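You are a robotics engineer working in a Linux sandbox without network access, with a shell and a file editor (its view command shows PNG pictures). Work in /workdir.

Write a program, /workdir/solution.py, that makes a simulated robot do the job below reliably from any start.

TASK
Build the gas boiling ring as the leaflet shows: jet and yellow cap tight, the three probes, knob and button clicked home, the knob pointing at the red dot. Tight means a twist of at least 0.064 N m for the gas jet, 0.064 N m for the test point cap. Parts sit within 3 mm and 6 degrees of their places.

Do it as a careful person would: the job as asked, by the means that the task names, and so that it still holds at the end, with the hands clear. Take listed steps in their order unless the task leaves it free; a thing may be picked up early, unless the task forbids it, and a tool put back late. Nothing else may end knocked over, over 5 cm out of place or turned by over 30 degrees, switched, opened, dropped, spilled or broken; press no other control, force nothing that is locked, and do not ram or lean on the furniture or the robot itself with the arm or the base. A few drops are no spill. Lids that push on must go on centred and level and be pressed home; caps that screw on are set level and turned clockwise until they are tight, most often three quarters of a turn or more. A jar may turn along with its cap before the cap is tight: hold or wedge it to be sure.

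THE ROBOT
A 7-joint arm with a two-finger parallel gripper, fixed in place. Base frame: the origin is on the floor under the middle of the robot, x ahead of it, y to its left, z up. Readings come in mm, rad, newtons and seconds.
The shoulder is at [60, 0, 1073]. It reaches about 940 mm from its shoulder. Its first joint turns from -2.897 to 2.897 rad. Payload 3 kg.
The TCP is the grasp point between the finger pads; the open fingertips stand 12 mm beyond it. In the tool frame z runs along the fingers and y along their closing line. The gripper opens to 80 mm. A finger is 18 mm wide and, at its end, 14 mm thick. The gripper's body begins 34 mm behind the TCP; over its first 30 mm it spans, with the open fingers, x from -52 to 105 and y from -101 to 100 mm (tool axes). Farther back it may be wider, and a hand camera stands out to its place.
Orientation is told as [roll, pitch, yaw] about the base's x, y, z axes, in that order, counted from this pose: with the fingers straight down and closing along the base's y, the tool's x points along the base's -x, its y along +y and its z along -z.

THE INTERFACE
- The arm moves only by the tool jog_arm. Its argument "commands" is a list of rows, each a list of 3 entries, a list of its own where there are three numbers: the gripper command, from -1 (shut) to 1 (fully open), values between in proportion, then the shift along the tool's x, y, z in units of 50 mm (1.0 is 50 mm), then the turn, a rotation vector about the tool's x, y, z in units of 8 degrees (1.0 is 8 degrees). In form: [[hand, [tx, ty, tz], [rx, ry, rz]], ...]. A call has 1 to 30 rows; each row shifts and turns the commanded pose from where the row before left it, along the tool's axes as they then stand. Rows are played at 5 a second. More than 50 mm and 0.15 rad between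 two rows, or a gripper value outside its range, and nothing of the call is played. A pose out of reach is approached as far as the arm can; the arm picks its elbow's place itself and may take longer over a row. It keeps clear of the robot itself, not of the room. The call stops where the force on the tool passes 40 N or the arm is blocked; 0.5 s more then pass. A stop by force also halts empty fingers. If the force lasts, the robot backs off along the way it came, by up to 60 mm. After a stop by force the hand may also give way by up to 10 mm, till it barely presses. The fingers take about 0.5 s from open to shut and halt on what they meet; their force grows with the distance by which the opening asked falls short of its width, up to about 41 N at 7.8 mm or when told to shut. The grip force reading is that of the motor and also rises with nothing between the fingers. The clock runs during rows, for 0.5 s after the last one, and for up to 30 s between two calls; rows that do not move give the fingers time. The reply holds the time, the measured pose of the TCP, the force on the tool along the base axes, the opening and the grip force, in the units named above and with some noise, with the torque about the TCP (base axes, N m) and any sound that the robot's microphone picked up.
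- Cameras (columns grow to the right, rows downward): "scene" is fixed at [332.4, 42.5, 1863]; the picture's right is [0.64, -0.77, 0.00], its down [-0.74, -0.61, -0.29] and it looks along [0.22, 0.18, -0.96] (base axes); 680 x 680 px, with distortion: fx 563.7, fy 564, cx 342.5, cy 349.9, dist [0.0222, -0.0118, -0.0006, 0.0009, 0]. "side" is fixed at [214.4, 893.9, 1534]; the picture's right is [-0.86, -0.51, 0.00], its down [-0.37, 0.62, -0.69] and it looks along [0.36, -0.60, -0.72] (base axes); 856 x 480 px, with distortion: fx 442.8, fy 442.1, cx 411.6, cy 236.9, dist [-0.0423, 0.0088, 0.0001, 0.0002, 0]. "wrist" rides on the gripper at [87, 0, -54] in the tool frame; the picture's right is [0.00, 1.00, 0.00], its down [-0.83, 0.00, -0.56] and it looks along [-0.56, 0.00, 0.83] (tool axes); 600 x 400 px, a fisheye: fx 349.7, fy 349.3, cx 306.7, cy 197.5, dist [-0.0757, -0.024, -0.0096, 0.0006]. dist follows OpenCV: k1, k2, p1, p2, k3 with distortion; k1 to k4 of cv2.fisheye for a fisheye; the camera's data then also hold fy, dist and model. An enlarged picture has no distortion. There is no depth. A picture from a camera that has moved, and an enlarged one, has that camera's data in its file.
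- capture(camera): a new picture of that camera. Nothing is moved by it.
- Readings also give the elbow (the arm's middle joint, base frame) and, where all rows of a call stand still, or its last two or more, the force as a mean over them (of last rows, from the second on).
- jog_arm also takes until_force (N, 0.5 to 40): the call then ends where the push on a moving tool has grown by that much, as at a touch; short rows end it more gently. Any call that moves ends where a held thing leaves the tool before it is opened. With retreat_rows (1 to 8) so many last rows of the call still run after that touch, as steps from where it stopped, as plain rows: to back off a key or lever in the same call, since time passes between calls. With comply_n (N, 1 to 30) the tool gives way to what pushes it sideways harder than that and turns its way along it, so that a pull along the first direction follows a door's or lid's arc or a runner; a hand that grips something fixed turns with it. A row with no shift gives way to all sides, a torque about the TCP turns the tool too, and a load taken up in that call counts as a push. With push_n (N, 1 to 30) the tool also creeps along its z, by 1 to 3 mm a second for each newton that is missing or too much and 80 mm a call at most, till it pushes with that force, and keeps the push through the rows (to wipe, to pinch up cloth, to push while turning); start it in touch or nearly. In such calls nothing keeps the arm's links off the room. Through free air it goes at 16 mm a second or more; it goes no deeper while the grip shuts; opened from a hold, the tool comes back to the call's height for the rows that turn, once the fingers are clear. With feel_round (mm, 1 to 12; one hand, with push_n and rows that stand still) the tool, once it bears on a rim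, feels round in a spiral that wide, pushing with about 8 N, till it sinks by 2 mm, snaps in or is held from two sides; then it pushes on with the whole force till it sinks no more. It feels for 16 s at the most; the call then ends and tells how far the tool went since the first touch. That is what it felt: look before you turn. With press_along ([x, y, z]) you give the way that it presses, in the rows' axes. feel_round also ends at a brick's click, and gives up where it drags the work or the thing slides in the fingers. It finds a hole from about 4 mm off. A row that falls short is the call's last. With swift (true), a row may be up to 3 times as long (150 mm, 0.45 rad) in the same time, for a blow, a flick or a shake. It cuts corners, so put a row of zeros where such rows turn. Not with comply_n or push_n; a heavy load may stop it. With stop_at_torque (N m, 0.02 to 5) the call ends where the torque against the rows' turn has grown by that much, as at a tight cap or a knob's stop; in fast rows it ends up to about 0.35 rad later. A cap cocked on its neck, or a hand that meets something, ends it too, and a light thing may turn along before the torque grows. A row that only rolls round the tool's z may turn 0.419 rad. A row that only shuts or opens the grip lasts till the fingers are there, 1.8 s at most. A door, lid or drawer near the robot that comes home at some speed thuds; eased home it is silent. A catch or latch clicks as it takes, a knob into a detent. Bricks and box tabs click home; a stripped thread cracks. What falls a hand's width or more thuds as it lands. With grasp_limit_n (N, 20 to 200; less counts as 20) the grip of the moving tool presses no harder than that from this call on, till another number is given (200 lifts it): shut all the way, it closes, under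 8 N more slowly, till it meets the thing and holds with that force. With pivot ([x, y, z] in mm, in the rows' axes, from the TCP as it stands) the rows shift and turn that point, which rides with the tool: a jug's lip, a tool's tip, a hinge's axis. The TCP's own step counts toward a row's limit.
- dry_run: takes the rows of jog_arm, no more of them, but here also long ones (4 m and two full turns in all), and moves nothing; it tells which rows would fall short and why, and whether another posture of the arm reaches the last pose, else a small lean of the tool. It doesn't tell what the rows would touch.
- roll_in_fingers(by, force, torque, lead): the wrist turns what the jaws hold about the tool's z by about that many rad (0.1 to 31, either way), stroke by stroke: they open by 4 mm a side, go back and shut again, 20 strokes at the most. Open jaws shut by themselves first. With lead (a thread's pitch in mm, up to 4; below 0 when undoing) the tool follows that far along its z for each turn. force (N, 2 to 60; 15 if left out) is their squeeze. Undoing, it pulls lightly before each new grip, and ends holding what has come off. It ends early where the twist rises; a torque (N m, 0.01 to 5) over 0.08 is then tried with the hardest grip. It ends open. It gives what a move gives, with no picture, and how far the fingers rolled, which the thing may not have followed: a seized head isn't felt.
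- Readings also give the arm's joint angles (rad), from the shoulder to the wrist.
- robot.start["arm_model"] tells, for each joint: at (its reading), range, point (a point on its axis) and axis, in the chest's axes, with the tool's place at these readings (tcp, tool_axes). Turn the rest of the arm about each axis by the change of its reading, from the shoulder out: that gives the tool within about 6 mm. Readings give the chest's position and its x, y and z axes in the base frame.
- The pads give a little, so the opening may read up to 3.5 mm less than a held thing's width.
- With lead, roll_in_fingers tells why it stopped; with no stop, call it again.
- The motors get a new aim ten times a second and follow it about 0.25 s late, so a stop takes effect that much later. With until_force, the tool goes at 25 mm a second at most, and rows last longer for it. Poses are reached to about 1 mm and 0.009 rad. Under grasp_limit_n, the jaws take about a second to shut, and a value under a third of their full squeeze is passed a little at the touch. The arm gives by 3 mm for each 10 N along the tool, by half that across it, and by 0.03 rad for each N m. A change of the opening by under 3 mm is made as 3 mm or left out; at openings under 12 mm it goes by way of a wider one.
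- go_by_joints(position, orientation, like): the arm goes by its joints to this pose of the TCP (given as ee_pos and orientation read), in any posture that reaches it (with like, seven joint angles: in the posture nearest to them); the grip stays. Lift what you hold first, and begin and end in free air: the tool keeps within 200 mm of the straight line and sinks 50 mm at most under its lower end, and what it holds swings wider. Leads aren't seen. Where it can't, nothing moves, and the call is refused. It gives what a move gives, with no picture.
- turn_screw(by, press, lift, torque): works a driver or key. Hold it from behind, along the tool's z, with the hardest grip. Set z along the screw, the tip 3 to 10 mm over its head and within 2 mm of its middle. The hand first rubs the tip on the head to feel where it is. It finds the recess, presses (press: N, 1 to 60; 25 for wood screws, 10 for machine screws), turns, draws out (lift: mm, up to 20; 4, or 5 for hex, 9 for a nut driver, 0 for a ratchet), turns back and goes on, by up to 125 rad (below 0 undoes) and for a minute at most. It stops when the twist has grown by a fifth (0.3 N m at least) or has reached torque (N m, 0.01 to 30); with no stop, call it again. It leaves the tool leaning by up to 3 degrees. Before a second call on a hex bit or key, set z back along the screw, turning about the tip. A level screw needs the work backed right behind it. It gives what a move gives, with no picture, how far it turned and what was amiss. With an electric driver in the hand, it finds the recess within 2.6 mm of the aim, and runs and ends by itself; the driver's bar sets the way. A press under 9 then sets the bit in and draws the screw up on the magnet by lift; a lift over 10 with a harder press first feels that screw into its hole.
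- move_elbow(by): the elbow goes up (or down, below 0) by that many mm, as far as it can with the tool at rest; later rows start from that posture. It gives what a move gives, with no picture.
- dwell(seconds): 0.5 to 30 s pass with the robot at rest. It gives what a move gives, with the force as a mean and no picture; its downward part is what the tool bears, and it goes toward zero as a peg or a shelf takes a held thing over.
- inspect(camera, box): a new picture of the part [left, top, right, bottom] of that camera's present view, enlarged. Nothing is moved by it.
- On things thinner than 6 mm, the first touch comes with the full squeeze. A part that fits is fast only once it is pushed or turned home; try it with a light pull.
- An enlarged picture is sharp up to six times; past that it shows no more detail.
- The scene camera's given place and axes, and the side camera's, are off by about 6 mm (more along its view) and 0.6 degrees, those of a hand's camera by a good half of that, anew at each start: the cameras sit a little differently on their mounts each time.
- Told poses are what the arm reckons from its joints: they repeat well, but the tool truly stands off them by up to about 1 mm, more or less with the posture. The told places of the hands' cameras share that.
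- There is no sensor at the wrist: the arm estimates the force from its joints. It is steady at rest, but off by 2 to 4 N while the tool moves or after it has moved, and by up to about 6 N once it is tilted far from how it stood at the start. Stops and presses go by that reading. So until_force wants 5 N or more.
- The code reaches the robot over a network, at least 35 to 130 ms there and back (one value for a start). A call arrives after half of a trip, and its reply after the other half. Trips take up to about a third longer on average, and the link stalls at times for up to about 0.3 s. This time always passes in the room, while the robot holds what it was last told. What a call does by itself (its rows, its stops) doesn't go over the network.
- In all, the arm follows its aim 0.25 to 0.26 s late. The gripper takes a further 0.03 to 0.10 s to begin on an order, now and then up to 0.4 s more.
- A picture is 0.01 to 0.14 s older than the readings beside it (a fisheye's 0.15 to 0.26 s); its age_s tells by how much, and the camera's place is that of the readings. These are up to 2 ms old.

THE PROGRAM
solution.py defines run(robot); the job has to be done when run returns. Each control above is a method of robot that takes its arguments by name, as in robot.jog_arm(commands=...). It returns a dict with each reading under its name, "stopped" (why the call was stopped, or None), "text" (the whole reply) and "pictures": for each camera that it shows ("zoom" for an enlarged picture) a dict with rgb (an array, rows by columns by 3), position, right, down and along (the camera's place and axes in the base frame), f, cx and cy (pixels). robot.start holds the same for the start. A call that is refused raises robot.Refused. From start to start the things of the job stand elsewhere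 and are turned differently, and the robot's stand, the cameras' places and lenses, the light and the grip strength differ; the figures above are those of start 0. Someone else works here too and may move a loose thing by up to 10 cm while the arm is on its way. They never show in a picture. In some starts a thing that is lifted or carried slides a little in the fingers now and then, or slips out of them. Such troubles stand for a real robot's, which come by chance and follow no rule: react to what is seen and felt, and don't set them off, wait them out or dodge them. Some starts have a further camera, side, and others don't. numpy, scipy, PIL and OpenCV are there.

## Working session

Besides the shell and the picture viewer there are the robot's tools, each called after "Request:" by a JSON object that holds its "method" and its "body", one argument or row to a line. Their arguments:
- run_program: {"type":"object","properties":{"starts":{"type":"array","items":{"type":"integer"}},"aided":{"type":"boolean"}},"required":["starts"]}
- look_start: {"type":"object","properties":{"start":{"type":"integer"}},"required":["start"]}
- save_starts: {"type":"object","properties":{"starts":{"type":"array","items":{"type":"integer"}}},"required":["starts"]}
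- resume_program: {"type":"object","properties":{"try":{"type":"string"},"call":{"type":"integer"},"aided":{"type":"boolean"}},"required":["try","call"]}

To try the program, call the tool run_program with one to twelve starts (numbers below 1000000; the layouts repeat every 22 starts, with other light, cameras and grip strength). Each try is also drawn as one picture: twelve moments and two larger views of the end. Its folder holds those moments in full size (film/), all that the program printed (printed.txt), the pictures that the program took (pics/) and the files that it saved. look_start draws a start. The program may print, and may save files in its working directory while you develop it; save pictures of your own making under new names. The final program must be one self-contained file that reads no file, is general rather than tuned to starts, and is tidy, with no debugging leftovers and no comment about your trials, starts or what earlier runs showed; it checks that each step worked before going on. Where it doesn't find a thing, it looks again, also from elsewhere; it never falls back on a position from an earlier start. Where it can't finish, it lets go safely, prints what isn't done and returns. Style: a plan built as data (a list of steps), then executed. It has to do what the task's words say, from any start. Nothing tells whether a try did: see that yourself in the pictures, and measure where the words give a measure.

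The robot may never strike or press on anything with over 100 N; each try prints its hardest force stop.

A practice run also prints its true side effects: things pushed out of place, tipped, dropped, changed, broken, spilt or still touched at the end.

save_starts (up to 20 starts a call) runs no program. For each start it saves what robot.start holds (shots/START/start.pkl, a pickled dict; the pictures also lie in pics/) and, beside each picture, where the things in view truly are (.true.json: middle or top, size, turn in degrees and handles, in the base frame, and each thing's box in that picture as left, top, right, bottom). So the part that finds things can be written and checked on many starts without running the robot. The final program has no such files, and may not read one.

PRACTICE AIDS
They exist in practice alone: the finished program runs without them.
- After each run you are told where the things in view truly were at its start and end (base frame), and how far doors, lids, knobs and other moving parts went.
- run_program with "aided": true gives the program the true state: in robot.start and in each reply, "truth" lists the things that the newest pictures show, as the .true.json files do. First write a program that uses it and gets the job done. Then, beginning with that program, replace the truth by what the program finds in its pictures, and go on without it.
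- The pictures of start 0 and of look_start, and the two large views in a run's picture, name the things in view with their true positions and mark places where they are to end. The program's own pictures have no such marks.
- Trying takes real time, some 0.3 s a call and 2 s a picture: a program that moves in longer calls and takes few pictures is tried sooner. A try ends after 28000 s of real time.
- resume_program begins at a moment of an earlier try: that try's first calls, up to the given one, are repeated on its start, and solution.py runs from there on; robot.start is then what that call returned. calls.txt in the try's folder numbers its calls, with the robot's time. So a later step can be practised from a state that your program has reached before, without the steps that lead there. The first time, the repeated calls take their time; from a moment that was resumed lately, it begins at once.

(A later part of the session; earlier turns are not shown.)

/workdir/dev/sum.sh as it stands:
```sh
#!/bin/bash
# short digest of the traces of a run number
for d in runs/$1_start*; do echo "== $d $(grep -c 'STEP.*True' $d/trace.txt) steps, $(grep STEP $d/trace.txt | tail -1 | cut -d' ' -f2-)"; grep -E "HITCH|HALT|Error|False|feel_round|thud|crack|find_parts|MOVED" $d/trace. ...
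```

```bash
cd /workdir && cat src/k_scout.py src/l_job.py
```

```text
# ---------------------------------------------------------------- looking

SURVEYS = ([(-450, -110, 0.35), (-260, -10, 0.35), (260, -40, 0.35), (450, -50, 0.35), (500, 90, 0)],
           [(-330, -190, 0.35), (-400, 80, 0.35), (380, 100, 0.2), (330, -180, 0.35), (0, -200, 0.35)],
           [(-560, -60, 0.35), (-230, 120, 0.2), (0, 0, 0.2), (230, 120, 0.2), (560, -100, 0.35)])


class Scout:
    """Looks with the hand's camera, and keeps what is known of the bench up to date."""

    def __init__(self, hand, kinds):
        self.hand, self.bench, self.eyes, self.kinds = hand, hand.bench, Eyes(hand.arm), kinds
        self.surveys = itertools.cycle(SURVEYS)

    def look(self, point, distance, radius, slant=0.45, unlike=()):
        self.hand.approach(self.eyes.viewpoint(self.bench.relief(), point, distance, slant, unlike))
        return self.eyes.zoom(point, radius)

    def find_site(self):
        """Finds the base and the leaflet behind it, and how the camera sits."""
        bench, arm = self.bench, self.hand.arm
        for azimuth in (0, 0.45, -0.45, 0.9, -0.9, 1.35, -1.35, 0.2, -0.2, 0.7, -0.7):
            guess = arm.shoulder * [1, 1, 0] + 600 * level(azimuth) + (BENCH_HEIGHT + PLATE) * Z
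            base, score = find_base(self.look(guess, 560, 300, 0.3), guess)
            if score > 0.27:
                break
        else:
            raise Hitch('the base is not to be seen')
        bench.base = base
        over = self.look(bench.place(0, 60) + PLATE * Z, 560, 300, 0.3)
        bench.base = find_base(over, base[:3, 3])[0]
        self.eyes.cast = over.cast = colour_cast(bench.base, [over])
        over.kept.clear()
        front = pose(bench.place(0, 143), heading(bench.place(1, 0) - bench.place(0, 0)) * Z)
        leaflet, score = find_leaflet(over, front)
        bench.leaflet = [leaflet] if score > 0.25 else [front @ spot(x, 10) for x in (-150, 150)]
        bench.furnish(Relief(BENCH_HEIGHT + 100))
        if not self.hand.held:
            arm.set_jaws(30)
        views = []
        for slant in (0.6, 0.6, 0.3):
            views.append(self.look(apply(bench.base, (0, -30, 0)), 240, 150, slant, views))
        bench.base, self.eyes.mount, score = calibrate(bench.base, views)
        if score < 0.2:
            raise Hitch('the base is not clearly seen')
        self.plate, self.eyes.cast = bench.base[2, 3], colour_cast(bench.base, [over, *views])

    def missing(self):
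        """The kinds of the parts whose places are not known."""
        wanted = list(self.kinds)
        for part in self.bench.loose + self.bench.built() + [self.hand.held]:
            if part and part.kind in wanted:
                wanted.remove(part.kind)
        return wanted

    def collect(self, views, fallen):
        """Notes the missing parts that the pictures show; a doubtful or contested one gets a closer look."""
        bench, wanted = self.bench, self.missing()
        parts = find_parts(views, bench.ground, bench.blocks(90 if fallen else 30), wanted, bench.loose + bench.built(), fallen)
        parts = [part for part in parts if bench.admits(part)]
        bench.loose += parts
        contested = {kind for kind in wanted if sum(part.kind is kind for part in parts) > wanted.count(kind)}
        for part in parts:
            if (part.score < SURE or part.kind in contested) and not self.examine(part):
                part.score = 0
        for part in sorted(parts, key=lambda part: -part.score):
            if not part.score or part.kind not in wanted:
                bench.loose.remove(part)
                continue
            wanted.remove(part.kind)
            if part.kind.holder and part.pose[2, 2] > 0.95:
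                bench.holders.append((part.kind.holder, part.pose))

    def survey(self, fallen):
        """Looks the bench over, from other places each time."""
        bench = self.bench
        views = [self.look(bench.place(right, away), 420, 250, slant) for right, away, slant in next(self.surveys)]
        if bench.ground.floor > self.plate:
            bench.furnish(map_ground(views, self.plate - PLATE))
        self.collect(views, fallen)

    def stock(self):
        """Finds the loose parts; looks again for those that do not stand as they should."""
        self.hand.arm.set_jaws(80)
        for fallen in (False, True):
            if self.missing():
                self.survey(fallen)

    def refine(self, part, views, radius):
        """Sets the part's pose from the pictures, if the last one shows it; tells whether it does."""
        kind = part.kind
        T, scores = recognise(kind, views, part.middle, radius, self.bench.ground, (False, True), [part.pose],
                              self.bench.screens(part.middle, part))
        seen = scores[-1] > SEEN and self.bench.admits(Part(kind, T))
        if seen:
            part.pose, part.score = T, scores[-1]
        return seen

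    def examine(self, part, unlike=()):
        """A close picture of the part, or None where it is not near its noted place."""
        size = part.kind.mesh.size
        view = self.look(part.middle, 190 + 0.5 * size, 45 + 0.55 * size, unlike=unlike)
        return view if self.refine(part, [view], 20) else None

    def locate(self, kind, choose):
        """The loose part of that kind that the function chooses, with a fresh picture of it."""
        bench = self.bench
        for _ in range(2 * len(SURVEYS) + 1):
            parts = [part for part in bench.loose if part.kind is kind]
            if not parts:
                self.survey(True)
                continue
            part = choose(parts)
            view = self.examine(part)
            if view:
                return part, view
            view = self.look(part.middle, 330, 190, 0.35)
            bench.loose.remove(part)
            self.collect([view], True)
        raise Hitch(f'the {kind.name} is not to be seen')

    def follow_base(self, view):
        """Sets the base's pose anew from a close picture."""
        bench = self.bench
        start = raised(bench.base, self.plate - bench.base[2, 3])
        screens = bench.screens(bench.base[:3, 3]) + ([(self.hand.held.kind.mesh, self.hand.carried)] if self.hand.held else [])
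        T, support = fit(BASE, start, [view], [3, 3, 0.4, 1e-3, 1e-3, 0.01], (4, 2.5, 1.5, 1, 0.7), screens, 600)
        if support[0] < 0.12:
            self.find_site()
            raise Hitch('the base has moved')
        bench.base = T

    def gauge(self):
        """Measures how the part sits in the fingers, where it may have sunk or swung; gives the picture."""
        held = self.hand.held
        kind, wide = held.kind, held.kind is SPILL_RING
        view = self.eyes.zoom(self.hand.arm.tool[:3, 3] + 0.3 * (self.hand.carried - self.hand.arm.tool)[:3, 3], 100)
        frame = pose(view.tool[:3, 3], (heading(view.tool[:3, 1]) - np.pi / 2) * Z)
        spread = [0.25, 0.7, 2.5, 0.08 if wide else 0.02, 0.1, 0.1]
        before, best = inverse(frame) @ view.tool @ held.pose, (0.0, None)
        for sinks, swings in (((0, 3, -2), (0, 0.15, -0.15)), ((0, 4, 8, 12), np.arange(-1.35, 1.4, 0.3))):
            turns = [spin(Z, angle) for angle in (0, -0.07, 0.07, -0.14, 0.14)[:5 if wide else 1]]
            for sink, angle, turn, twist in itertools.product(sinks, swings, turns, kind.twists):
                start = frame @ pose(-sink * Z, angle * Y) @ turn @ before @ twist
                T, support = fit(kind.mesh, start, [view], spread, (3, 1.8, 1, 0.6), frame=frame, colour=kind.paint)
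                score = likeness(kind, T, [view], support)[0] - 0.005 * abs(sink) - 0.1 * abs(angle)
                best = max(best, (score, T), key=lambda pair: pair[0])
            if best[0] > 2 * SEEN:
                break
        if best[0] < 0.7 * SEEN:
            raise Hitch(f'the {kind.name} is not seen in the fingers')
        held.pose = inverse(view.tool) @ best[1]
        return view

    def seat_of(self, step, views):
        """Where the step's part is found near its seat, in the base's frame, and how surely."""
        bench, kind = self.bench, step.kind
        screens = [(part.kind.mesh, part.pose) for part in bench.built()] + [(BASE, bench.base)]
        found = [fit(kind.mesh, raised(bench.base @ step.seat @ turn, height), views, [0.7, 0.7, 3, 0.05, 0.05, 0.2],
                     (2.5, 1.5, 1, 0.6), screens, colour=kind.paint)
                 for height in (0, 3.5, step.mouth) for turn in kind.twists]
        scores = [likeness(kind, T, views, supports, screens).mean() for T, supports in found]
        return inverse(bench.base) @ found[np.argmax(scores)][0], max(scores)


# ---------------------------------------------------------------- the job

@dataclass(eq=False)
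class Step:
    """A part, its seat in the base's frame, how far over the seat it first meets the base, and what makes it fast."""
    name: str
    kind: Kind
    seat: np.ndarray
    mouth: float
    fix: str


PLAN = [
    Step('gas jet', JET, spot(0, 0, 12.1), 8.7, 'screw'),
    Step('test point cap', YELLOW_CAP, spot(*TEST_POINT, 4.8), 9, 'screw'),
    Step('igniter', IGNITER, spot(*PROBE_SEATS['left']), 12, 'click'),
    Step('thermocouple', THERMOCOUPLE, spot(*PROBE_SEATS['front']), 12, 'click'),
    Step('pilot burner', PILOT, spot(*PROBE_SEATS['right']), 12, 'click'),
    Step('spill ring', SPILL_RING, spot(0, 0), 7.9, 'lay'),
    Step('burner body', BODY, spot(0, 0), 12.1, 'lay'),
    Step('flame ring', FLAME_RING, spot(0, 0, 37), 7, 'lay'),
    Step('burner cap', BURNER_CAP, spot(0, 0, 50.3), 5.7, 'lay'),
    *[Step(f'pan rest {number}', PAN_REST, corner, 25.9, 'lay') for number, corner in enumerate(CORNERS, 1)],
    Step('knob bezel', BEZEL, spot(*SPINDLE), 8.5, 'lay'),
    Step('gas knob', KNOB, spot(*SPINDLE, 8.5), 9.3, 'click'),
    Step('spark button', BUTTON, spot(*STEM, 3.8), 7.9, 'click'),
]
ATTEMPTS, TWIST, PITCH, THREAD = 8, 0.09, 1.25, 3.7


class Fitter:
    """Carries out the steps of a plan."""

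    def __init__(self, robot, plan):
        self.arm, self.bench = Arm(robot), Bench()
        self.hand = Hand(self.arm, self.bench)
        self.scout = Scout(self.hand, [step.kind for step in plan])
        self.plan, self.shunned = plan, []

    def prepare(self):
        """Finds the base and the parts; tells whether there is a base to build on."""
        scout = self.scout
        for stage in (scout.find_site, scout.stock):
            for _ in range(3):
                try:
                    stage()
                    break
                except Hitch as trouble:
                    print(f'looking round: {trouble}')
            else:
                return False
        return True

    def goals(self, step):
        """The poses in which the part may be left on its seat."""
        turns = TURNS[:1] if step.kind.order == 1 else TURNS
        return raised(self.bench.base @ step.seat @ turns, THREAD * (step.fix == 'screw'))

    def pick(self, part, view, goals):
        """Takes the part with a hold that suits one of the goals; tells whether there is such a hold."""
        arm, hand = self.arm, self.hand
        tool, views = None, [view]
        for _ in range(4):
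            grip = hand.plan_grip(part, goals, self.shunned, tool)
            if np.isinf(grip.cost):
                return False
            if tool is not None and alike(grip.tool, tool):
                break
            tool = grip.tool
            hand.approach(raised(tool @ pose(-45 * Z), 10))
            arm.set_jaws(grip.width + 16)
            views.append(self.scout.eyes.zoom(part.middle, 22 + 0.6 * part.kind.mesh.size))
            if not self.scout.refine(part, views, 8):
                raise Hitch(f'the {part.kind.name} is no longer where it was seen')
        self.shunned.append(grip.tool)
        hand.approach(grip.tool)
        gap = hand.lower(grip.tool)
        if gap > 3:
            raise Hitch(f'the fingers met something {gap:.0f} mm over the {part.kind.name}')
        hand.grasp(part, grip.width)
        hand.rise(8)
        return True

    def set_down(self, goals, look=True):
        """Leaves the held part at one of the poses."""
        hand = self.hand
        goal = hand.plan_placing(goals)
        hand.approach(raised(goal, 25) @ inverse(hand.held.pose))
        if look and goal[2, 2] > 0.9:
            self.scout.gauge()
        tool = raised(goal, -2) @ inverse(hand.held.pose)
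        hand.approach(tool)
        hand.lower(tool)
        self.let_go()

    def choose(self, step, parts):
        """The one of like parts that suits this step, and leaves those that suit the later ones."""
        seat = apply(self.bench.base @ step.seat, step.kind.mesh.middle)
        nearest = min(parts, key=lambda part: np.linalg.norm(part.middle - seat))
        if len(parts) == 1 or np.linalg.norm(nearest.middle - seat) < 60:
            return nearest
        steps = [other for other in self.plan[self.plan.index(step):] if other.kind is step.kind][:len(parts)]
        costs = [[min(self.hand.plan_grip(part, self.goals(other)).cost, 50) for part in parts] for other in steps]
        return parts[optimize.linear_sum_assignment(costs)[1][0]]

    def fetch(self, step):
        """Takes the step's part, by way of another place where no one hold will do."""
        for _ in range(3):
            part, view = self.scout.locate(step.kind, functools.partial(self.choose, step))
            if self.pick(part, view, self.goals(step)):
                return
            halts = self.hand.plan_halt(part, self.goals(step))
            if self.pick(part, view, halts):
                self.set_down(halts)
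        raise Hitch(f'no hold takes the {step.kind.name} to its seat')

    def offer(self, step):
        """Brings the held part onto its seat as far as it goes freely; gives how far over the seat it stays."""
        arm, hand, bench = self.arm, self.hand, self.bench
        goal = hand.plan_placing(self.goals(step), self.shunned)
        self.shunned.append(goal @ inverse(hand.held.pose))
        arm.heard.clear()
        goal = pose(step.seat[:3, 3], (inverse(bench.base) @ goal)[:3, :3])

        def tool(height):
            return raised(bench.base @ goal, height) @ inverse(hand.held.pose)

        hand.approach(tool(step.mouth + 25))
        self.scout.follow_base(self.scout.gauge())
        hand.approach(tool(step.mouth + 15))
        if hand.lower(tool(step.mouth + 5)) > 3:
            raise Hitch(f'the {step.name} met something over its seat')
        self.scout.follow_base(self.scout.gauge())
        height = hand.lower(tool(-2)) - 2
        if step.mouth + 3 > height > step.mouth - 2.5:
            hand.press(8, feel_round=4)
            height = (arm.tool - tool(0))[2, 3]
        if height > (2.5 if step.fix == 'lay' else step.mouth - 2.5):
            raise Hitch(f'the {step.name} stays {height:.1f} mm over its seat')
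        return height

    def let_go(self):
        self.bench.loose.append(self.hand.release())

    def lay(self, step, height):
        self.let_go()

    def click(self, step, height):
        """Presses the part home; if it doesn't click, lets it settle and presses again, harder."""
        arm, hand = self.arm, self.hand
        for attempt in range(3):
            if attempt:
                arm.set_jaws(hand.width + 9)
                arm.set_jaws(0)
            hand.press(30, harder=attempt > 0)
            if arm.heard:
                return self.let_go()
        raise Hitch(f'the {step.name} does not click')

    def screw(self, step, height):
        arm, hand = self.arm, self.hand
        self.let_go()
        part = self.bench.loose[-1]
        at = self.bench.base @ step.seat
        tools = np.array([raised(at @ spin(Z, a), height + 15) @ DOWN for a in circle(24)])
        tool = tools[np.argmin(arm.posture(tools).strain + np.abs(arm.posture(tools).roll + 1.5))]
        hand.approach(raised(tool, 40))
        arm.set_jaws(28)
        view = self.scout.eyes.zoom(part.middle, 60)
        self.scout.follow_base(view)
        tool = shifted(tool, (self.bench.base @ step.seat - at)[:3, 3])
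        hand.approach(tool)
        hand.lower(tool)
        for _ in range(4):
            reply = arm.call('roll_in_fingers', by=25, force=20, torque=TWIST, lead=PITCH)
            if 'rose to the torque' in reply['text']:
                break
        else:
            raise Hitch(f'the {step.name} does not get tight')

    def confirm(self, step):
        """Looks whether the part sits in its place."""
        bench, scout = self.bench, self.scout
        part = bench.loose[-1]
        self.hand.rise(60)
        views = [scout.eyes.zoom(part.middle, 55 + 0.4 * step.kind.mesh.size)]
        scout.follow_base(views[0])
        for attempt in range(2):
            at, score = scout.seat_of(step, views)
            miss = inverse(step.seat) @ at
            turn = np.linalg.norm(rotvec(miss)) if step.kind.order == 1 else angle_between(miss[:3, 2], Z)
            if score > SEEN and np.linalg.norm(miss[:2, 3]) < 2.2 and -4 < miss[2, 3] < 2 and turn < 0.08:
                bench.loose.remove(part)
                bench.fitted[step] = at
                return
            if not attempt:
                views.append(scout.look(part.middle, 190, 60 + 0.4 * step.kind.mesh.size, 0.7, views))
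        if score > SEEN:
            part.pose = bench.base @ at
        raise Hitch(f'the {step.name} does not sit right')

    def recover(self):
        """Brings the hand clear after a hitch, and notes where a lost part may have fallen."""
        hand = self.hand
        if hand.held and hand.has_lost_it():
            part = hand.release()
            part.pose = resting(part.kind, np.eye(4), part.middle, self.bench.ground)
            self.bench.loose.append(part)
        elif not hand.held:
            self.arm.set_jaws(self.arm.opening + 9)
        hand.rise(20)

    def perform(self, step):
        """Tells whether the step got done."""
        hand, offers = self.hand, 0
        self.shunned = []
        for attempt in range(ATTEMPTS):
            try:
                if attempt:
                    self.recover()
                if hand.held and offers >= 3:
                    self.set_down(hand.origin[None])
                if not hand.held:
                    offers = 0
                    self.fetch(step)
                offers += 1
                getattr(self, step.fix)(step, self.offer(step))
                self.confirm(step)
                return True
            except Hitch as trouble:
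                print(f'{step.name}: {trouble}')
        return False

    def withdraw(self):
        """Puts down what is still in the fingers, and lifts the hand clear."""
        hand = self.hand
        for _ in range(3):
            try:
                self.recover()
                if hand.held:
                    part = Part(hand.held.kind, hand.origin)
                    places = self.bench.free_places(self.bench.relief(), part.kind.mesh.size / 2 + 10, self.arm.shoulder)
                    goals = [resting(part.kind, turn @ pose(turn=part.pose[:3, :3]), place, self.bench.ground)
                             for place in places for turn in TURNS]
                    self.set_down(np.array(goals if goals and not part.kind.holder else [part.pose]), False)
                return hand.rise(80)
            except Hitch as trouble:
                print(f'withdrawing: {trouble}')


def run(robot):
    fitter = Fitter(robot, PLAN)
    left = list(PLAN)
    if fitter.prepare():
        while left and fitter.perform(left[0]):
            left.pop(0)
        fitter.withdraw()
    print('Not done: ' + ', '.join(step.name for step in left) if left else 'The boiling ring is built.')
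```

```bash
cd /workdir && cat dev/trace.py dev/lib.py dev/show.py dev/t15.py dev/t17.py dev/t9.py; dev/sum.sh 023 40 160
```

```text
# development wrapper: logs to trace.txt, saves views
import pickle, time, traceback, os
np.set_printoptions(precision=1, suppress=True, linewidth=200)
_log = open('trace.txt', 'w'); _t0 = time.time(); _S = dict(n=0, truth={}, views=[], fitter=None)
def LOG(*a):
    print(f"[{_S['n']}]", *a, file=_log, flush=True)
def _wrap(cls, name, after):
    inner = getattr(cls, name)
    def outer(self, *a, **k):
        r = inner(self, *a, **k); after(self, r, *a, **k); return r
    setattr(cls, name, outer)
def _call(self, r, control, **k):
    _S['n'] += 1
    for t in r.get('truth', []):
        old = [v for key, v in _S['truth'].items() if key[0] == t['name']]
        if old:
            o = min(old, key=lambda v: np.linalg.norm(np.subtract(v['centre'], t['centre'])))
            d = np.subtract(t['centre'], o['centre']); f = _S['fitter']
            if np.linalg.norm(d) > 1.5 and not (t['name'] == 'pan rest' and 50 < np.linalg.norm(d)) and not (f and f.hand.held and f.hand.held.kind.name == t['name']):
                LOG('   MOVED', t['name'], d, 'tilt', o['tilt'], t['tilt'])
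        _S['truth'] = {key: v for key, v in _S['truth'].items() if key[0] != t['name'] or t['name'] == 'pan rest'}
        _S['truth'][(t['name'], round(t['centre'][0] / 25), round(t['centre'][1] / 25))] = t
    odd = [l.replace('the force on the tool changed by as much as was asked', 'touch').split('; the commanded')[0] for l in r['text'].split('\n') if l.startswith(('heard', 'stopped', 'rolled', 'note')) or 'short' in l]
    if control not in ('jog_arm', 'inspect') or odd or 'push_n' in k:
        LOG('   ', control, {a: b for a, b in k.items() if a in ('push_n', 'until_force', 'feel_round')}, r.get('ee_pos'), 'F', r.get('force'), 'w', r.get('grip_width'), odd)
_wrap(Arm, 'call', _call)
def _err(kind, T):
    ts = [t for t in _S['truth'].values() if t['name'] == kind.name]
    m = apply(T, kind.mesh.middle); tilt = np.degrees(angle_between(T[:3, 2], Z))
    if not ts: return f'at {m} tilt {tilt:.0f}'
    t = min(ts, key=lambda t: np.linalg.norm(m - t['centre']))
    return f"at {m} tilt {tilt:.0f} err {m - t['centre']} truetilt {t['tilt']}"
def _keep(tag, view, solids):
    d = {k: v for k, v in view.__dict__.items() if k not in ('kept', 'rgb')}
    _S['views'].append((view.number, tag, d, solids))
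def _zoom(self, view, *a, **k): view.number = _S['n']; _S['view'] = view
_wrap(Eyes, 'zoom', _zoom)
_find_base = find_base
def find_base(view, guess):
    T, s = _find_base(view, guess); LOG('find_base', T[:3, 3], f'{s:.2f}'); _keep('base', view, [('base', T)]); return T, s
_calibrate = calibrate
def calibrate(base, views):
    T, M, s = _calibrate(base, views); LOG('calibrate', T[:3, 3], M[:3, 3], rotvec(M) * 1000, f'{s:.2f}')
    for v in views: _keep('cal', v, [('base', T)])
    return T, M, s
_find_parts = find_parts
def find_parts(views, *a):
    t = time.time(); P = _find_parts(views, *a)
    LOG(f'find_parts {time.time() - t:.0f}s wanted {len(a[2])} found {len(P)}')
    for p in P: LOG('     ', p.kind.name, f'{p.score:.2f}', _err(p.kind, p.pose))
    for v in views: _keep('tile', v, [(p.kind.name, p.pose) for p in P])
    return P
def _refine(self, r, part, views, radius):
    LOG('  refine', part.kind.name, r, f'{part.score:.2f}', _err(part.kind, part.pose)); _keep('refine', views[-1], [(part.kind.name, part.pose)])
_wrap(Scout, 'refine', _refine)
def _plan(self, r, part, *a):
    if r.tool is None: return LOG('  plan none')
    at = inverse(part.pose) @ r.tool
    LOG('  plan', f'cost {r.cost:.1f} at {at[:3, 3]} hold lean {np.degrees(angle_between(-at[:3, 2], Z)):.0f} tool x {r.tool[:3, 0]} z {r.tool[:3, 2]}')
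_wrap(Hand, 'plan_halt', lambda self, r, *a: LOG('  HALT', r[0][:3, 3], r[0][:3, 2]))
_wrap(Hand, 'plan_grip', _plan)
_wrap(Hand, 'lower', lambda self, r, *a, **k: LOG(f'  lower {r:.1f}', (self.arm.tool - a[0])[:2, 3], 'F', self.arm.reading['force']))
_wrap(Hand, 'grasp', lambda self, r, part, w: LOG(f'  grasp {self.arm.opening:.1f}/{w}', self.held.pose[:3, 3]))
_fit = fit
def fit(mesh, T, views, *a, **k):
    r = _fit(mesh, T, views, *a, **k)
    if mesh is BASE: _S['base'] = (views[-1], r[1][0], (r[0] - T)[:3, 3])
    return r
_likeness = likeness
def likeness(*a):
    r = _likeness(*a); _S.setdefault('like', []).append(r.mean()); return r
_gauge = Scout.gauge
def gauge(self):
    before = self.hand.held.pose.copy(); _S['like'] = []
    try: return _gauge(self)
    finally:
        after = self.hand.held.pose
        LOG('  gauge', (after - before)[:3, 3], np.degrees(rotvec(after @ inverse(before))), f"{_S['like'][0]:.2f} {max(_S['like']):.2f} n{len(_S['like'])}", _err(self.hand.held.kind, self.hand.carried))
        _keep('gauge', _S['view'], [(self.hand.held.kind.name, self.hand.carried), ('base', self.bench.base)])
Scout.gauge = gauge
_wrap(Scout, 'follow_base', lambda self, r, view: LOG(f"     base {_S['base'][1]:.2f}", _S['base'][2]))
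def _seat(self, r, step, views):
    m = inverse(step.seat) @ r[0]
    LOG('  seat', step.name, m[:3, 3], np.degrees(rotvec(m)), f"{r[1]:.2f}"); _keep('seat', views[-1], [(step.kind.name, self.bench.base @ r[0]), ('base', self.bench.base)])
_wrap(Scout, 'seat_of', _seat)
_wrap(Fitter, 'offer', lambda self, r, step: LOG(f'  offer {r:.1f}'))
_wrap(Fitter, 'recover', lambda self, r: LOG('  RECOVERED', bool(self.hand.held)))
def _performed(self, r, step):
    LOG('STEP', step.name, r, f"clock {self.arm.reading['clock']:.0f} real {time.time() - _t0:.0f}")
_wrap(Fitter, 'perform', _performed)
_wrap(Fitter, '__init__', lambda self, r, *a: _S.update(fitter=self))
_init = Hitch.__init__
Hitch.__init__ = lambda self, *a: (LOG('HITCH', *a), _init(self, *a))[1]
_run = run
def run(robot):
    try: _run(robot)
    except Exception: LOG(traceback.format_exc()); print(traceback.format_exc()[-600:])
    pickle.dump(_S['views'], open('views.pkl', 'wb'))
def _prepared(self, r):
    b = self.bench
    pickle.dump(dict(base=b.base, leaflet=b.leaflet, floor=b.ground.floor, heights=b.ground.heights.astype(np.float16), loose=[(p.kind.name, p.pose) for p in b.loose]), open('bench.pkl', 'wb'))
_wrap(Fitter, 'prepare', _prepared)
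import glob,pickle,sys,os,json,time
sys.path.insert(0,'/workdir/dev')
from mont import mont
for _f in sorted(glob.glob('/workdir/src/*.py')):
    exec(compile(open(_f).read(),_f,'exec'))
np.set_printoptions(precision=2,suppress=True,linewidth=170)
def draw(view,mesh,T,count=700,im=None,screens=(),col=None):
    im=view.rgb.copy() if im is None else im
    t=Trace(view,mesh,T,0.5,count,screens)
    if not len(t.points): return im
    m,w=t.match(apply(inverse(view.camera)@T,t.points),max(0.25,1/t.scale))
    for p,ww in zip(t.pixels,w):
        cv2.circle(im,(int(p[0]*8),int(p[1]*8)),8,col or ((0,255,0) if ww>0.15 else (255,0,255)),-1,cv2.LINE_AA,3)
    return im
def asview(d):
    v=View.__new__(View); v.cast=(0,0); v.__dict__.update(d); v.kept={}; return v
def loadlog(run):
    log,truth=pickle.load(open(run+'/log.pkl','rb')); return [(n,asview(d)) for n,d in log],truth
from lib import *
KINDS={k.name:k.mesh for k in list(globals().values()) if isinstance(k,Kind)}; KINDS['base']=BASE
def views(run):
    out=[]; calls=[int(l.split()[0]) for l in open(run+'/calls.txt') if 'inspect' in l]; pngs=sorted(glob.glob(run+'/pics/*_zoom.png'),key=lambda p:int(os.path.basename(p).split('_')[0])); file=dict(zip(calls[-len(pngs):],pngs))
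    for n,tag,d,solids in pickle.load(open(run+'/views.pkl','rb')):
        v=asview(d); v.rgb=cv2.imread(file[n])[...,::-1].copy(); out.append((n,tag,v,solids))
    return out
if __name__=='__main__':
    run=glob.glob('runs/'+sys.argv[1]+'*')[0] if not sys.argv[1].startswith('runs') else sys.argv[1]
    want=sys.argv[2].split(','); cols=int(sys.argv[3]) if len(sys.argv)>3 else 4; size=int(sys.argv[4]) if len(sys.argv)>4 else 400
    ims,labels=[],[]
    for n,tag,v,solids in views(run):
        if (tag in want or str(n) in want) and f'{n} {tag}' not in labels:
            im=v.rgb.copy()
            if len(sys.argv)<6:
              for name,T in solids:
                try: im=draw(v,KINDS[name],T,300 if name=='base' else 90,im)
                except Exception as e: pass
            ims.append(im); labels.append(f'{n} {tag}')
    mont(ims,cols,size,'v/a.png',labels)
# redo calibration, ground and survey on logged runs
from show import *
import resource
KK={k.name:k for k in list(globals().values()) if isinstance(k,Kind)}
def truth(n):
    T=[]
    for f in sorted(glob.glob(f'shots/{n%22}/pics/*.true.json')):
        U=json.load(open(f)); U=U if isinstance(U,list) else U['things']
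        T+=[u for u in U if not any(t['name']==u['name'] and np.linalg.norm(np.subtract(t['centre'],u['centre']))<9 for t in T)]
    return T
def redo(run):
    n=int(run.split('start')[1]); V=views(run); C=[v for _,t,v,s in V if t=='cal'][:3]; over,s=[(v,s) for _,t,v,s in V if t=='base'][-1]
    class R: start=pickle.load(open(f'shots/{n%22}/start.pkl','rb'))
    F=Fitter(R,PLAN); b=F.bench
    b.base,M,sc=calibrate(s[0][1],C); cast=colour_cast(b.base,C+[over])
    for _,t,v,s in V: v.camera=v.told@M; v.cast=cast; v.kept={}
    front = pose(b.place(0, 143), heading(b.place(1, 0) - b.place(0, 0)) * Z); b.leaflet=[find_leaflet(over,front)[0]]
    T=list({v.number:v for _,t,v,s in V if t=='tile'}.values())[:5]; b.furnish(map_ground(T,b.base[2,3]-PLATE))
    return F,V,T,truth(n)
def err(p,TR):
    ts=[t for t in TR if t['name']==p.kind.name]
    if not ts: return '?'
    t=min(ts,key=lambda t:np.linalg.norm(p.middle-t['centre'])); return f"{np.linalg.norm(p.middle-t['centre']):.0f}/{np.degrees(angle_between(p.pose[:3,2],Z))-t['tilt']:.0f}"
if __name__=='__main__':
  for run in sys.argv[1:]:
    F,V,T,TR=redo(run); b=F.bench; t0=time.time()
    b.loose=find_parts(T,b.ground,b.blocks(30),[s.kind for s in PLAN],[],False)
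    print(run[-7:],f'z {b.base[2,3]:.1f}',len(b.loose),' '.join(f'{p.kind.name[-4:]}:{p.score:.2f}/{err(p,TR)}' for p in b.loose),f'{time.time()-t0:.0f}s',resource.getrusage(0).ru_maxrss//1000,'MB',flush=True)
    pickle.dump([(p.kind.name,p.pose,p.score) for p in b.loose],open(run+'/loose.pkl','wb'))
from t16 import *
for run in sys.argv[1:]:
    F,V,T,TR=load(run); b,h=F.bench,F.hand; jet=[p for p in b.loose if p.kind is JET][0]
    vs=[v for n,t,v,s in V if t=='refine' and s[0][0]=='gas jet']
    F.scout.refine(jet,vs[:1],20); t0=time.time(); step=PLAN[0]; part=jet; s=''
    for _ in range(3):
        g=h.plan_grip(part,F.goals(step))
        if np.isfinite(g.cost): s+=f'{g.cost:.1f}'; break
        try: H=h.plan_halt(part,F.goals(step))
        except Hitch: s+='NONE'; break
        g=h.plan_grip(part,H); h.held=Part(part.kind,inverse(g.tool)@part.pose); h.width=g.width-1.2; b.loose.remove(part)
        part.pose=h.plan_placing(H); b.loose.append(part); h.held=None; s+=f"{'up' if part.pose[2,2]>.9 else 'lie'}({g.cost:.1f} {g.tool[:3,2]} w{g.width})>"
    print(run,s,round(time.time()-t0))
# offline planning over all layouts, from the truth files
from lib import *
KK={k.name:k for k in list(globals().values()) if isinstance(k,Kind)}
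def make(n,rng):
    class R: start=pickle.load(open(f'shots/{n}/start.pkl','rb'))
    F=Fitter(R,PLAN); b=F.bench
    T=json.load(open(sorted(glob.glob(f'shots/{n}/pics/*scene*.true.json'))[0])); T=T if isinstance(T,list) else T['things']
    for f in glob.glob(f'shots/{n}/pics/*.true.json'):
        U=json.load(open(f)); U=U if isinstance(U,list) else U['things']
        T+=[u for u in U if not any(t['name']==u['name'] and np.linalg.norm(np.subtract(t['centre'],u['centre']))<9 for t in T)]
    t=[t for t in T if t['name']=='gas boiling ring'][0]
    b.base=spot(*t['centre'][:2],810.6,np.radians(t['yaw']))@spot(0,15)
    v=View(R.start['pictures']['scene'])
    front = pose(b.place(0, 143), heading(b.place(1, 0) - b.place(0, 0)) * Z)
    L,s=find_leaflet(v,front); b.leaflet=[L] if s>0.25 else [front@spot(0,70)]
    b.furnish(map_ground([v],740))
    for t in T:
        k=KK.get(t['name'])
        if not k: continue
        R_=spin(Z,np.radians(t['yaw']))
        if t['tilt']>60: R_=R_@ON_SIDE
        P=resting(k,R_,np.array(t['centre']),b.ground)
        if k.holder: P[2,3]=748; b.holders.append((k.holder,P))
        b.loose.append(Part(k,P,1))
    return F
if __name__=='__main__':
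  for n in map(int,sys.argv[1:]):
    rng=np.random.default_rng(n); F=make(n,rng); b,h=F.bench,F.hand; out=[]; t0=time.time()
    for step in PLAN:
        parts=[p for p in b.loose if p.kind is step.kind]
        if parts:
            part=F.choose(step,parts); s=''
            for _ in range(3):
                g=h.plan_grip(part,F.goals(step))
                if np.isfinite(g.cost): s+=f'{g.cost:.1f}'; break
                try: H=h.plan_halt(part,F.goals(step))
                except Hitch: s+='NONE'; break
                g=h.plan_grip(part,H); h.held=Part(part.kind,inverse(g.tool)@part.pose); h.width=g.width-1.2; b.loose.remove(part)
                part.pose=h.plan_placing(H); b.loose.append(part); h.held=None; s+=f"{'up' if part.pose[2,2]>.9 else 'lie'}({g.cost:.1f})>"
            b.loose.remove(part)
        else: s='-'
        out.append(s); b.fitted[step]=step.seat
    print(n,' '.join(out),f'{time.time()-t0:.0f}s',flush=True)
== runs/023_start11 12 steps, STEP pan rest 4 False clock 1064 real 1455
[29] find_parts 63s wanted 16 found 16
[39]   HALT [661.  160.5 818.3] [-0. -1.  0.]
[81]     jog_arm {'push_n': 8, 'feel_round': 4} [680.9, 232.2, 837.7] F [-1.2, 0.9, 1.2] w 16.0 ['stopped in row 12: it sank and bears again, or is held from tw
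[154]     jog_arm {'push_n': 8, 'feel_round': 4} [685.0, 284.6, 845.4] F [-2.5, -0.1, 3.6] w 11.0 ['stopped in row 11: it sank and bears again, or is held from 
[397] HITCH the pan rest 3 stays 20.1 mm over its seat
[407] HITCH the pan rest 3 stays 22.0 mm over its seat
[444] HITCH the pan rest 4 stays 17.4 mm over its seat
[454] HITCH the pan rest 4 stays 17.8 mm over its seat
[464] HITCH the pan rest 4 stays 17.9 mm over its seat
[471]    MOVED pan rest [-13.  -1. -44.] tilt 8 57
[474]   refine pan rest False 1.00 at [750.5 -21.8 804.9] tilt 2 err [11.5  0.2 39.9] truetilt 57
[476] find_parts 5s wanted 1 found 1
[483]   refine pan rest False 0.20 at [700.8  42.7 787.8] tilt 1 err [-45.2   3.7 -43.2] truetilt 2
[483] HITCH the pan rest is no longer where it was seen
[490]   refine pan rest False 0.19 at [700.3  42.8 787.8] tilt 1 err [-45.7   3.8 -43.2] truetilt 2
[490] HITCH the pan rest is no longer where it was seen
[497]   refine pan rest False 0.15 at [680.4  61.5 787.2] tilt 4 err [-65.6  22.5 -43.8] truetilt 2
[497] HITCH the pan rest is no longer where it was seen
[504]   refine pan rest False 0.19 at [661.7  74.9 786.7] tilt 1 err [-84.3  35.9 -44.3] truetilt 2
[504] HITCH the pan rest is no longer where it was seen
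[511]   refine pan rest False 0.17 at [648.6  66.3 787.5] tilt 0 err [-97.4  27.3 -43.5] truetilt 2
[511] HITCH the pan rest is no longer where it was seen
[511] STEP pan rest 4 False clock 1064 real 1455
== runs/023_start19 0 steps, STEP gas jet False clock 405 real 1380
[25] find_parts 63s wanted 16 found 16
[34]   HALT [609.2 309.  819.2] [0. 1. 0.]
[37]   refine gas jet False 0.60 at [ 754.9 -247.4  748. ] tilt 90 err [-1.1  0.6  1. ] truetilt 90
[37] HITCH the gas jet is no longer where it was seen
[41]   HALT [609.2 309.  819.2] [0. 1. 0.]
[44]   refine gas jet False 0.60 at [ 755.1 -247.3  748. ] tilt 90 err [-0.9  0.7  1. ] truetilt 90
[44] HITCH the gas jet is no longer where it was seen
[48]   HALT [609.2 309.  819.2] [0. 1. 0.]
[51]   refine gas jet False 0.57 at [ 755.  -247.4  748. ] tilt 90 err [-1.   0.6  1. ] truetilt 90
[51] HITCH the gas jet is no longer where it was seen
[55]   HALT [609.2 309.  819.2] [0. 1. 0.]
[58]   refine gas jet False 0.59 at [ 755.1 -247.2  747.6] tilt 90 err [-0.9  0.8  0.6] truetilt 90
[58] HITCH the gas jet is no longer where it was seen
[62]   HALT [609.2 309.  819.2] [0. 1. 0.]
[65]   refine gas jet False 0.56 at [ 755.3 -247.6  747.9] tilt 90 err [-0.7  0.4  0.9] truetilt 90
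[65] HITCH the gas jet is no longer where it was seen
[69]   HALT [609.2 309.  819.2] [0. 1. 0.]
[72]   refine gas jet False 0.57 at [ 755.3 -247.3  747.8] tilt 90 err [-0.7  0.7  0.8] truetilt 90
[72] HITCH the gas jet is no longer where it was seen
[76]   HALT [609.2 309.  819.2] [0. 1. 0.]
[79]   refine gas jet False 0.59 at [ 755.  -247.4  747.9] tilt 90 err [-1.   0.6  0.9] truetilt 90
[79] HITCH the gas jet is no longer where it was seen
[83]   HALT [609.2 309.  819.2] [0. 1. 0.]
[86]   refine gas jet False 0.58 at [ 755.3 -247.5  747.9] tilt 90 err [-0.7  0.5  0.9] truetilt 90
[86] HITCH the gas jet is no longer where it was seen
[86] STEP gas jet False clock 405 real 1380
== runs/023_start5 16 steps, STEP spark button True clock 1115 real 3534
[25] find_parts 69s wanted 16 found 18
[33]   HALT [567.  212.6 819.3] [-0. -1.  0.]
[33] HITCH jog_arm was refused: the controller broke the call off; the robot may have moved
[38]   HALT [567.  212.6 819.3] [-0. -1.  0.]
[38] HITCH jog_arm was refused: the controller broke the call off; the robot may have moved
[42]   HALT [567.  212.6 819.3] [-0. -1.  0.]
== runs/023_start8 0 steps, STEP gas jet False clock 449 real 837
[33] find_parts 56s wanted 16 found 17
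[39]   refine burner cap False 0.42 at [609.3 673.5 786.8] tilt 20 err [485.3  76.5  30.8] truetilt 0
[44]   refine pan rest False 0.38 at [ 47.8 560.5 779.8] tilt 0 err [-539.2   63.5   -7.2] truetilt 2
[63] find_parts 25s wanted 1 found 2
[68]   refine pan rest False 0.34 at [461.4 149.7 779.9] tilt 2 err [-251.6 -218.3   -7.1] truetilt 2
[70] HITCH no hold takes the gas jet to its seat
[74] HITCH no hold takes the gas jet to its seat
[78] HITCH no hold takes the gas jet to its seat
[82] HITCH no hold takes the gas jet to its seat
[86] HITCH no hold takes the gas jet to its seat
[90] HITCH no hold takes the gas jet to its seat
[94] HITCH no hold takes the gas jet to its seat
[98] HITCH no hold takes the gas jet to its seat
[98] STEP gas jet False clock 449 real 837
```

```bash
cd /workdir && sed -n 1,200p runs/023_start11/trace.txt | cut -c1-190 | awk -F'[][]' '$2>=330' | head -5; awk -F'[][]' '$2>=330 && $2<=476' runs/023_start11/trace.txt | cut -c1-200
```

```text
[333]   lower 0.1 [-0.5  0.5] F [-2.2, -0.3, -0.4]
[334]   grasp 14.0/14 [-0.6 -0.7 73.2]
[337]   gauge [-0.3  0.1 -0.1] [ 0.  -0.1 -0. ] 0.46 0.48 n9 at [741.5 184.4 901.2] tilt 0 err [ 0.5 -1.6 -0.8] truetilt 0
[337]      base 0.51 [-0.8 -0.8  0. ]
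[341]   lower 0.2 [ 0.1 -0.3] F [-1.5, -0.2, -0.1]
[342]   gauge [-0.4  0.1  0.1] [-0.1 -0.2 -0. ] 0.50 0.50 n9 at [740.4 183.1 881.2] tilt 0 err [ 0.4 -1.9 -0.8] truetilt 0
[342]      base 0.53 [-0.   0.4  0.2]
[346]   lower 0.9 [ 0.3 -0.4] F [-3.7, -4.9, 4.1]
[346]   offer -1.1
[349]      base 0.45 [ 0.1 -0.   0. ]
[349]   seat pan rest 1 [ 0.  -0.2 -3.1] [-0.2 -0.2 -0.1] 0.47
[349] STEP pan rest 1 True clock 797 real 1067
[349]   plan cost 0.7 at [ 0.  0. 73.] hold lean 0 tool x [-1.  -0.1 -0. ] z [ 0.   0.1 -1. ]
[349]   plan cost 0.7 at [ 0.  0. 73.] hold lean 0 tool x [-1.  -0.1 -0. ] z [ 0.  0. -1.]
[349]   plan cost 0.7 at [ 0. -0. 73.] hold lean 0 tool x [-1.  -0.1 -0. ] z [ 0. -0. -1.]
[349]   plan cost 0.4 at [ 0.  0. 73.] hold lean 0 tool x [-1.  -0.1 -0. ] z [ 0.   0.1 -1. ]
[349]   plan cost 0.4 at [ 0.  0. 73.] hold lean 0 tool x [-1.  -0.1 -0. ] z [ 0.  0. -1.]
[349]   plan cost 0.4 at [ 0. -0. 73.] hold lean 0 tool x [-1.  -0.1 -0. ] z [ 0. -0. -1.]
[349]   plan cost 1.6 at [ 0.  0. 73.] hold lean 0 tool x [1.  0.1 0. ] z [ 0.   0.1 -1. ]
[349]   plan cost 1.2 at [ 0.  0. 73.] hold lean 0 tool x [1.  0.1 0. ] z [ 0.  0. -1.]
[349]   plan cost 1.8 at [ 0. -0. 73.] hold lean 0 tool x [1.  0.1 0. ] z [ 0. -0. -1.]
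[351]   refine pan rest True 0.51 at [747.9  39.6 786.1] tilt 3 err [ 1.9  0.6 -0.9] truetilt 2
[351]   plan cost 0.7 at [ 0. -0. 73.] hold lean 0 tool x [-1.  -0.1 -0. ] z [ 0.  0. -1.]
[354]   refine pan rest True 0.44 at [748.   38.8 786.8] tilt 2 err [ 2.  -0.2 -0.2] truetilt 2
[354]   plan cost 0.8 at [-0. -0. 73.] hold lean 0 tool x [-1.  -0.1 -0. ] z [ 0.  0. -1.]
[359]   lower 0.3 [ 1.  -0.6] F [-2.4, 0.5, -1.3]
[360]   grasp 14.0/14 [ 1.3  0.1 73.3]
[364]   gauge [-0.6 -0.5  0.2] [-0.2 -0.4 -0.1] 0.43 0.44 n9 at [740.6 295.  901.2] tilt 0 err [ 2.6  1.  -0.8] truetilt 0
[364]      base 0.46 [ 1.1 -0.1  0.2]
[368]   lower 0.1 [ 0.3 -0.4] F [-1.5, -0.6, -0.7]
[369]   gauge [-0.1 -0.1  0. ] [-0.  -0.   0.1] 0.43 0.43 n9 at [741.3 294.4 881.3] tilt 0 err [ 2.3  0.4 -0.7] truetilt 1
[369]      base 0.44 [-0.   0.1  0.4]
[373]   lower 0.9 [-0.1  0.5] F [-4.0, 3.8, 4.1]
[373]   offer -1.1
[376]      base 0.45 [ 0.2 -0.1  0.2]
[376]   seat pan rest 2 [ 0.2  0.1 -3. ] [ 0.2 -0.4  0.1] 0.45
[376] STEP pan rest 2 True clock 844 real 1136
[376]   plan cost 0.4 at [ 0.  0. 73.] hold lean 0 tool x [-1.  -0.1 -0. ] z [ 0.   0.1 -1. ]
[376]   plan cost 0.4 at [ 0.  0. 73.] hold lean 0 tool x [-1.  -0.1 -0. ] z [ 0.  0. -1.]
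[376]   plan cost 1.6 at [ 0.  0. 73.] hold lean 0 tool x [1.  0.1 0. ] z [ 0.   0.1 -1. ]
[376]   plan cost 1.2 at [ 0.  0. 73.] hold lean 0 tool x [1.  0.1 0. ] z [ 0.  0. -1.]
[378]   refine pan rest True 0.47 at [755.1 -81.8 785.9] tilt 2 err [ 2.1 -0.8 -1.1] truetilt 2
[378]   plan cost 0.4 at [ 0.  0. 73.] hold lean 0 tool x [-1.  -0.1 -0. ] z [ 0. -0. -1.]
[381]   refine pan rest True 0.49 at [755.3 -81.8 785.9] tilt 2 err [ 2.3 -0.8 -1.1] truetilt 2
[381]   plan cost 0.4 at [-0.  0. 73.] hold lean 0 tool x [-1.  -0.1 -0. ] z [ 0. -0. -1.]
[386]   lower 0.7 [ 0. -0.] F [-1.7, 0.6, 0.6]
[387]   grasp 14.0/14 [ 0.2 -0.2 73.8]
[390]   gauge [ 0.8 -0.1 -0.4] [-0.1  0.7 -0.5] 0.43 0.44 n9 at [630.3 295.1 901.5] tilt 1 err [-0.7  1.1 -0.5] truetilt 1
[390]      base 0.50 [0.5 1.8 0.4]
[394]   lower -0.3 [ 0.1 -0.4] F [-1.9, 0.1, -0.8]
[395]   gauge [-0.3  0.   0. ] [-0.  -0.1  0. ] 0.46 0.46 n9 at [630.3 295.9 880.9] tilt 0 err [-0.7  0.9 -1.1] truetilt 0
[395]      base 0.48 [-0.6 -0.6  0.4]
[397]     jog_arm {'until_force': 7.0} [605.6, 320.0, 903.6] F [-4.6, 0.5, -1.1] w 14.0 ['stopped in row 4: touch']
[397]   lower 22.1 [-0.3  0.9] F [-4.6, 0.5, -1.1]
[397] HITCH the pan rest 3 stays 20.1 mm over its seat
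[398]   RECOVERED True
[400]   gauge [-0.6 -0.  -0. ] [ 0.  -0.4 -0. ] 0.47 0.47 n9 at [630.  296.3 901.9] tilt 1 err [-0.   1.3 -1.1] truetilt 0
[400]      base 0.48 [0.  0.1 0.2]
[404]   lower 0.2 [-0.5 -0.3] F [-2.8, -0.7, -1.4]
[405]   gauge [-0.1 -0.   0. ] [ 0.  -0.1  0. ] 0.47 0.47 n9 at [629.1 295.3 881.4] tilt 1 err [ 0.1  1.3 -0.6] truetilt 1
[405]      base 0.47 [-0.2  0.1  0.3]
[407]     jog_arm {'until_force': 7.0} [605.4, 320.1, 905.5] F [-1.6, -1.7, -1.8] w 14.0 ['stopped in row 4: touch']
[407]   lower 24.0 [-0.5  0.9] F [-1.6, -1.7, -1.8]
[407] HITCH the pan rest 3 stays 22.0 mm over its seat
[408]   RECOVERED True
[410]   gauge [-0.2 -0.   0. ] [-0.  -0.2  0. ] 0.50 0.50 n9 at [629.4 296.1 901.3] tilt 0 err [-0.6  1.1 -0.7] truetilt 0
[410]      base 0.49 [-0.  -0.2  0.4]
[414]   lower -0.3 [0.3 0.4] F [-2.2, -0.6, -0.5]
[415]   gauge [-0.1 -0.   0. ] [ 0. -0.  0.] 0.49 0.49 n9 at [629.9 296.3 881. ] tilt 0 err [-0.1  1.3 -1. ] truetilt 0
[415]      base 0.47 [0.2 0.  0.2]
[419]   lower 1.3 [0.1 0.3] F [-6.3, 3.3, 1.0]
[419]   offer -0.7
[422]      base 0.49 [0.  0.3 0.4]
[422]   seat pan rest 3 [-0.4  0.  -2.6] [0.2 0.7 0. ] 0.38
[422] STEP pan rest 3 True clock 913 real 1252
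[425]   refine pan rest True 0.50 at [751.1 -21.  786.3] tilt 3 err [ 1.1  1.  -0.7] truetilt 2
[425]   plan cost 1.1 at [ 0.  0. 73.] hold lean 0 tool x [1.  0.1 0. ] z [ 0.  0. -1.]
[428]   refine pan rest True 0.49 at [750.6 -22.5 786.9] tilt 2 err [ 0.6 -0.5 -0.1] truetilt 2
[428]   plan cost 1.0 at [ 0.  0. 73.] hold lean 0 tool x [1.  0.1 0. ] z [ 0.  0. -1.]
[433]   lower -0.2 [-0.2 -0.2] F [-1.4, 0.7, 1.5]
[434]   grasp 14.0/14 [-0.2 -0.2 72.8]
[437]   gauge [-1.3 -0.   2.7] [-0.  -0.9 -0.3] 0.31 0.38 n9 at [630.  184.9 899.2] tilt 1 err [ 1.  -0.1 -1.8] truetilt 0
[437]      base 0.49 [-0.8 -0.7  0.1]
[441]   lower 0.4 [-0.8 -0.3] F [-1.7, 0.1, -0.5]
[442]   gauge [-7.3 -0.4  4.2] [ 0.3 -5.6  0.1] 0.31 0.39 n9 at [630.8 186.1 880.2] tilt 6 err [ 2.8  2.1 -3.8] truetilt 1
[442]      base 0.47 [0.1 0.  0.1]
[444]     jog_arm {'until_force': 7.0} [606.7, 162.3, 907.5] F [-0.6, 0.5, 0.5] w 14.0 ['stopped in row 3: touch']
[444]   lower 19.4 [0.9 0.8] F [-0.6, 0.5, 0.5]
[444] HITCH the pan rest 4 stays 17.4 mm over its seat
[445]   RECOVERED True
[447]   gauge [ 0.3 -0.  -0.1] [ 0.   0.2 -0.1] 0.40 0.40 n9 at [629.3 184.7 900.7] tilt 0 err [ 2.3  1.7 -3.3] truetilt 6
[447]      base 0.47 [-0.1  0.  -0.2]
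[451]   lower 0.0 [ 0.5 -0.7] F [-1.2, -0.3, 0.3]
[452]   gauge [ 0.1  0.1 -0. ] [-0.   0.1  0. ] 0.37 0.38 n9 at [629.5 183.4 880.7] tilt 1 err [ 2.5  1.4 -3.3] truetilt 7
[452]      base 0.46 [ 0.2 -0.1  0. ]
[454]     jog_arm {'until_force': 7.0} [604.8, 161.4, 907.7] F [-1.3, 0.4, 0.8] w 14.0 ['stopped in row 4: touch']
[454]   lower 19.8 [-1.2  0.2] F [-1.3, 0.4, 0.8]
[454] HITCH the pan rest 4 stays 17.8 mm over its seat
[455]   RECOVERED True
[457]   gauge [ 0.3 -0.  -0.2] [0.  0.2 0.1] 0.40 0.40 n9 at [629.6 184.7 901. ] tilt 1 err [ 2.6  1.7 -4. ] truetilt 7
[457]      base 0.46 [-0.3  0.1 -0.4]
[461]   lower -0.1 [ 0.5 -0. ] F [-2.2, 0.2, -1.1]
[462]   gauge [-0.1 -0.2  0. ] [ 0.2 -0.   0.2] 0.35 0.35 n9 at [629.5 184.5 880.5] tilt 0 err [ 2.5  1.5 -3.5] truetilt 7
[462]      base 0.46 [ 0.2 -0.1 -0.1]
[464]     jog_arm {'until_force': 7.0} [605.3, 161.1, 907.6] F [-1.3, 2.2, 0.6] w 14.0 ['stopped in row 5: touch']
[464]   lower 19.9 [-0.7 -0. ] F [-1.3, 2.2, 0.6]
[464] HITCH the pan rest 4 stays 17.9 mm over its seat
[465]   RECOVERED True
[467]   gauge [ 0.4  0.2 -0.1] [-0.2  0.3 -0.4] 0.38 0.38 n9 at [751.2 -22.6 819.6] tilt 2 err [-1.8 -0.6 -3.4] truetilt 9
[470]     jog_arm {'until_force': 7.0} [781.9, -19.9, 845.5] F [-2.9, 0.7, 1.5] w 14.0 ['stopped in row 6: touch']
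[470]   lower 20.1 [-0.2  0.7] F [-2.9, 0.7, 1.5]
[471]    MOVED pan rest [-13.  -1. -44.] tilt 8 57
[474]   refine pan rest False 1.00 at [750.5 -21.8 804.9] tilt 2 err [11.5  0.2 39.9] truetilt 57
[476] find_parts 5s wanted 1 found 1
[476]       pan rest 0.32 at [700.5  43.1 787.8] tilt 2 err [-45.5   4.1 -43.2] truetilt 2
```

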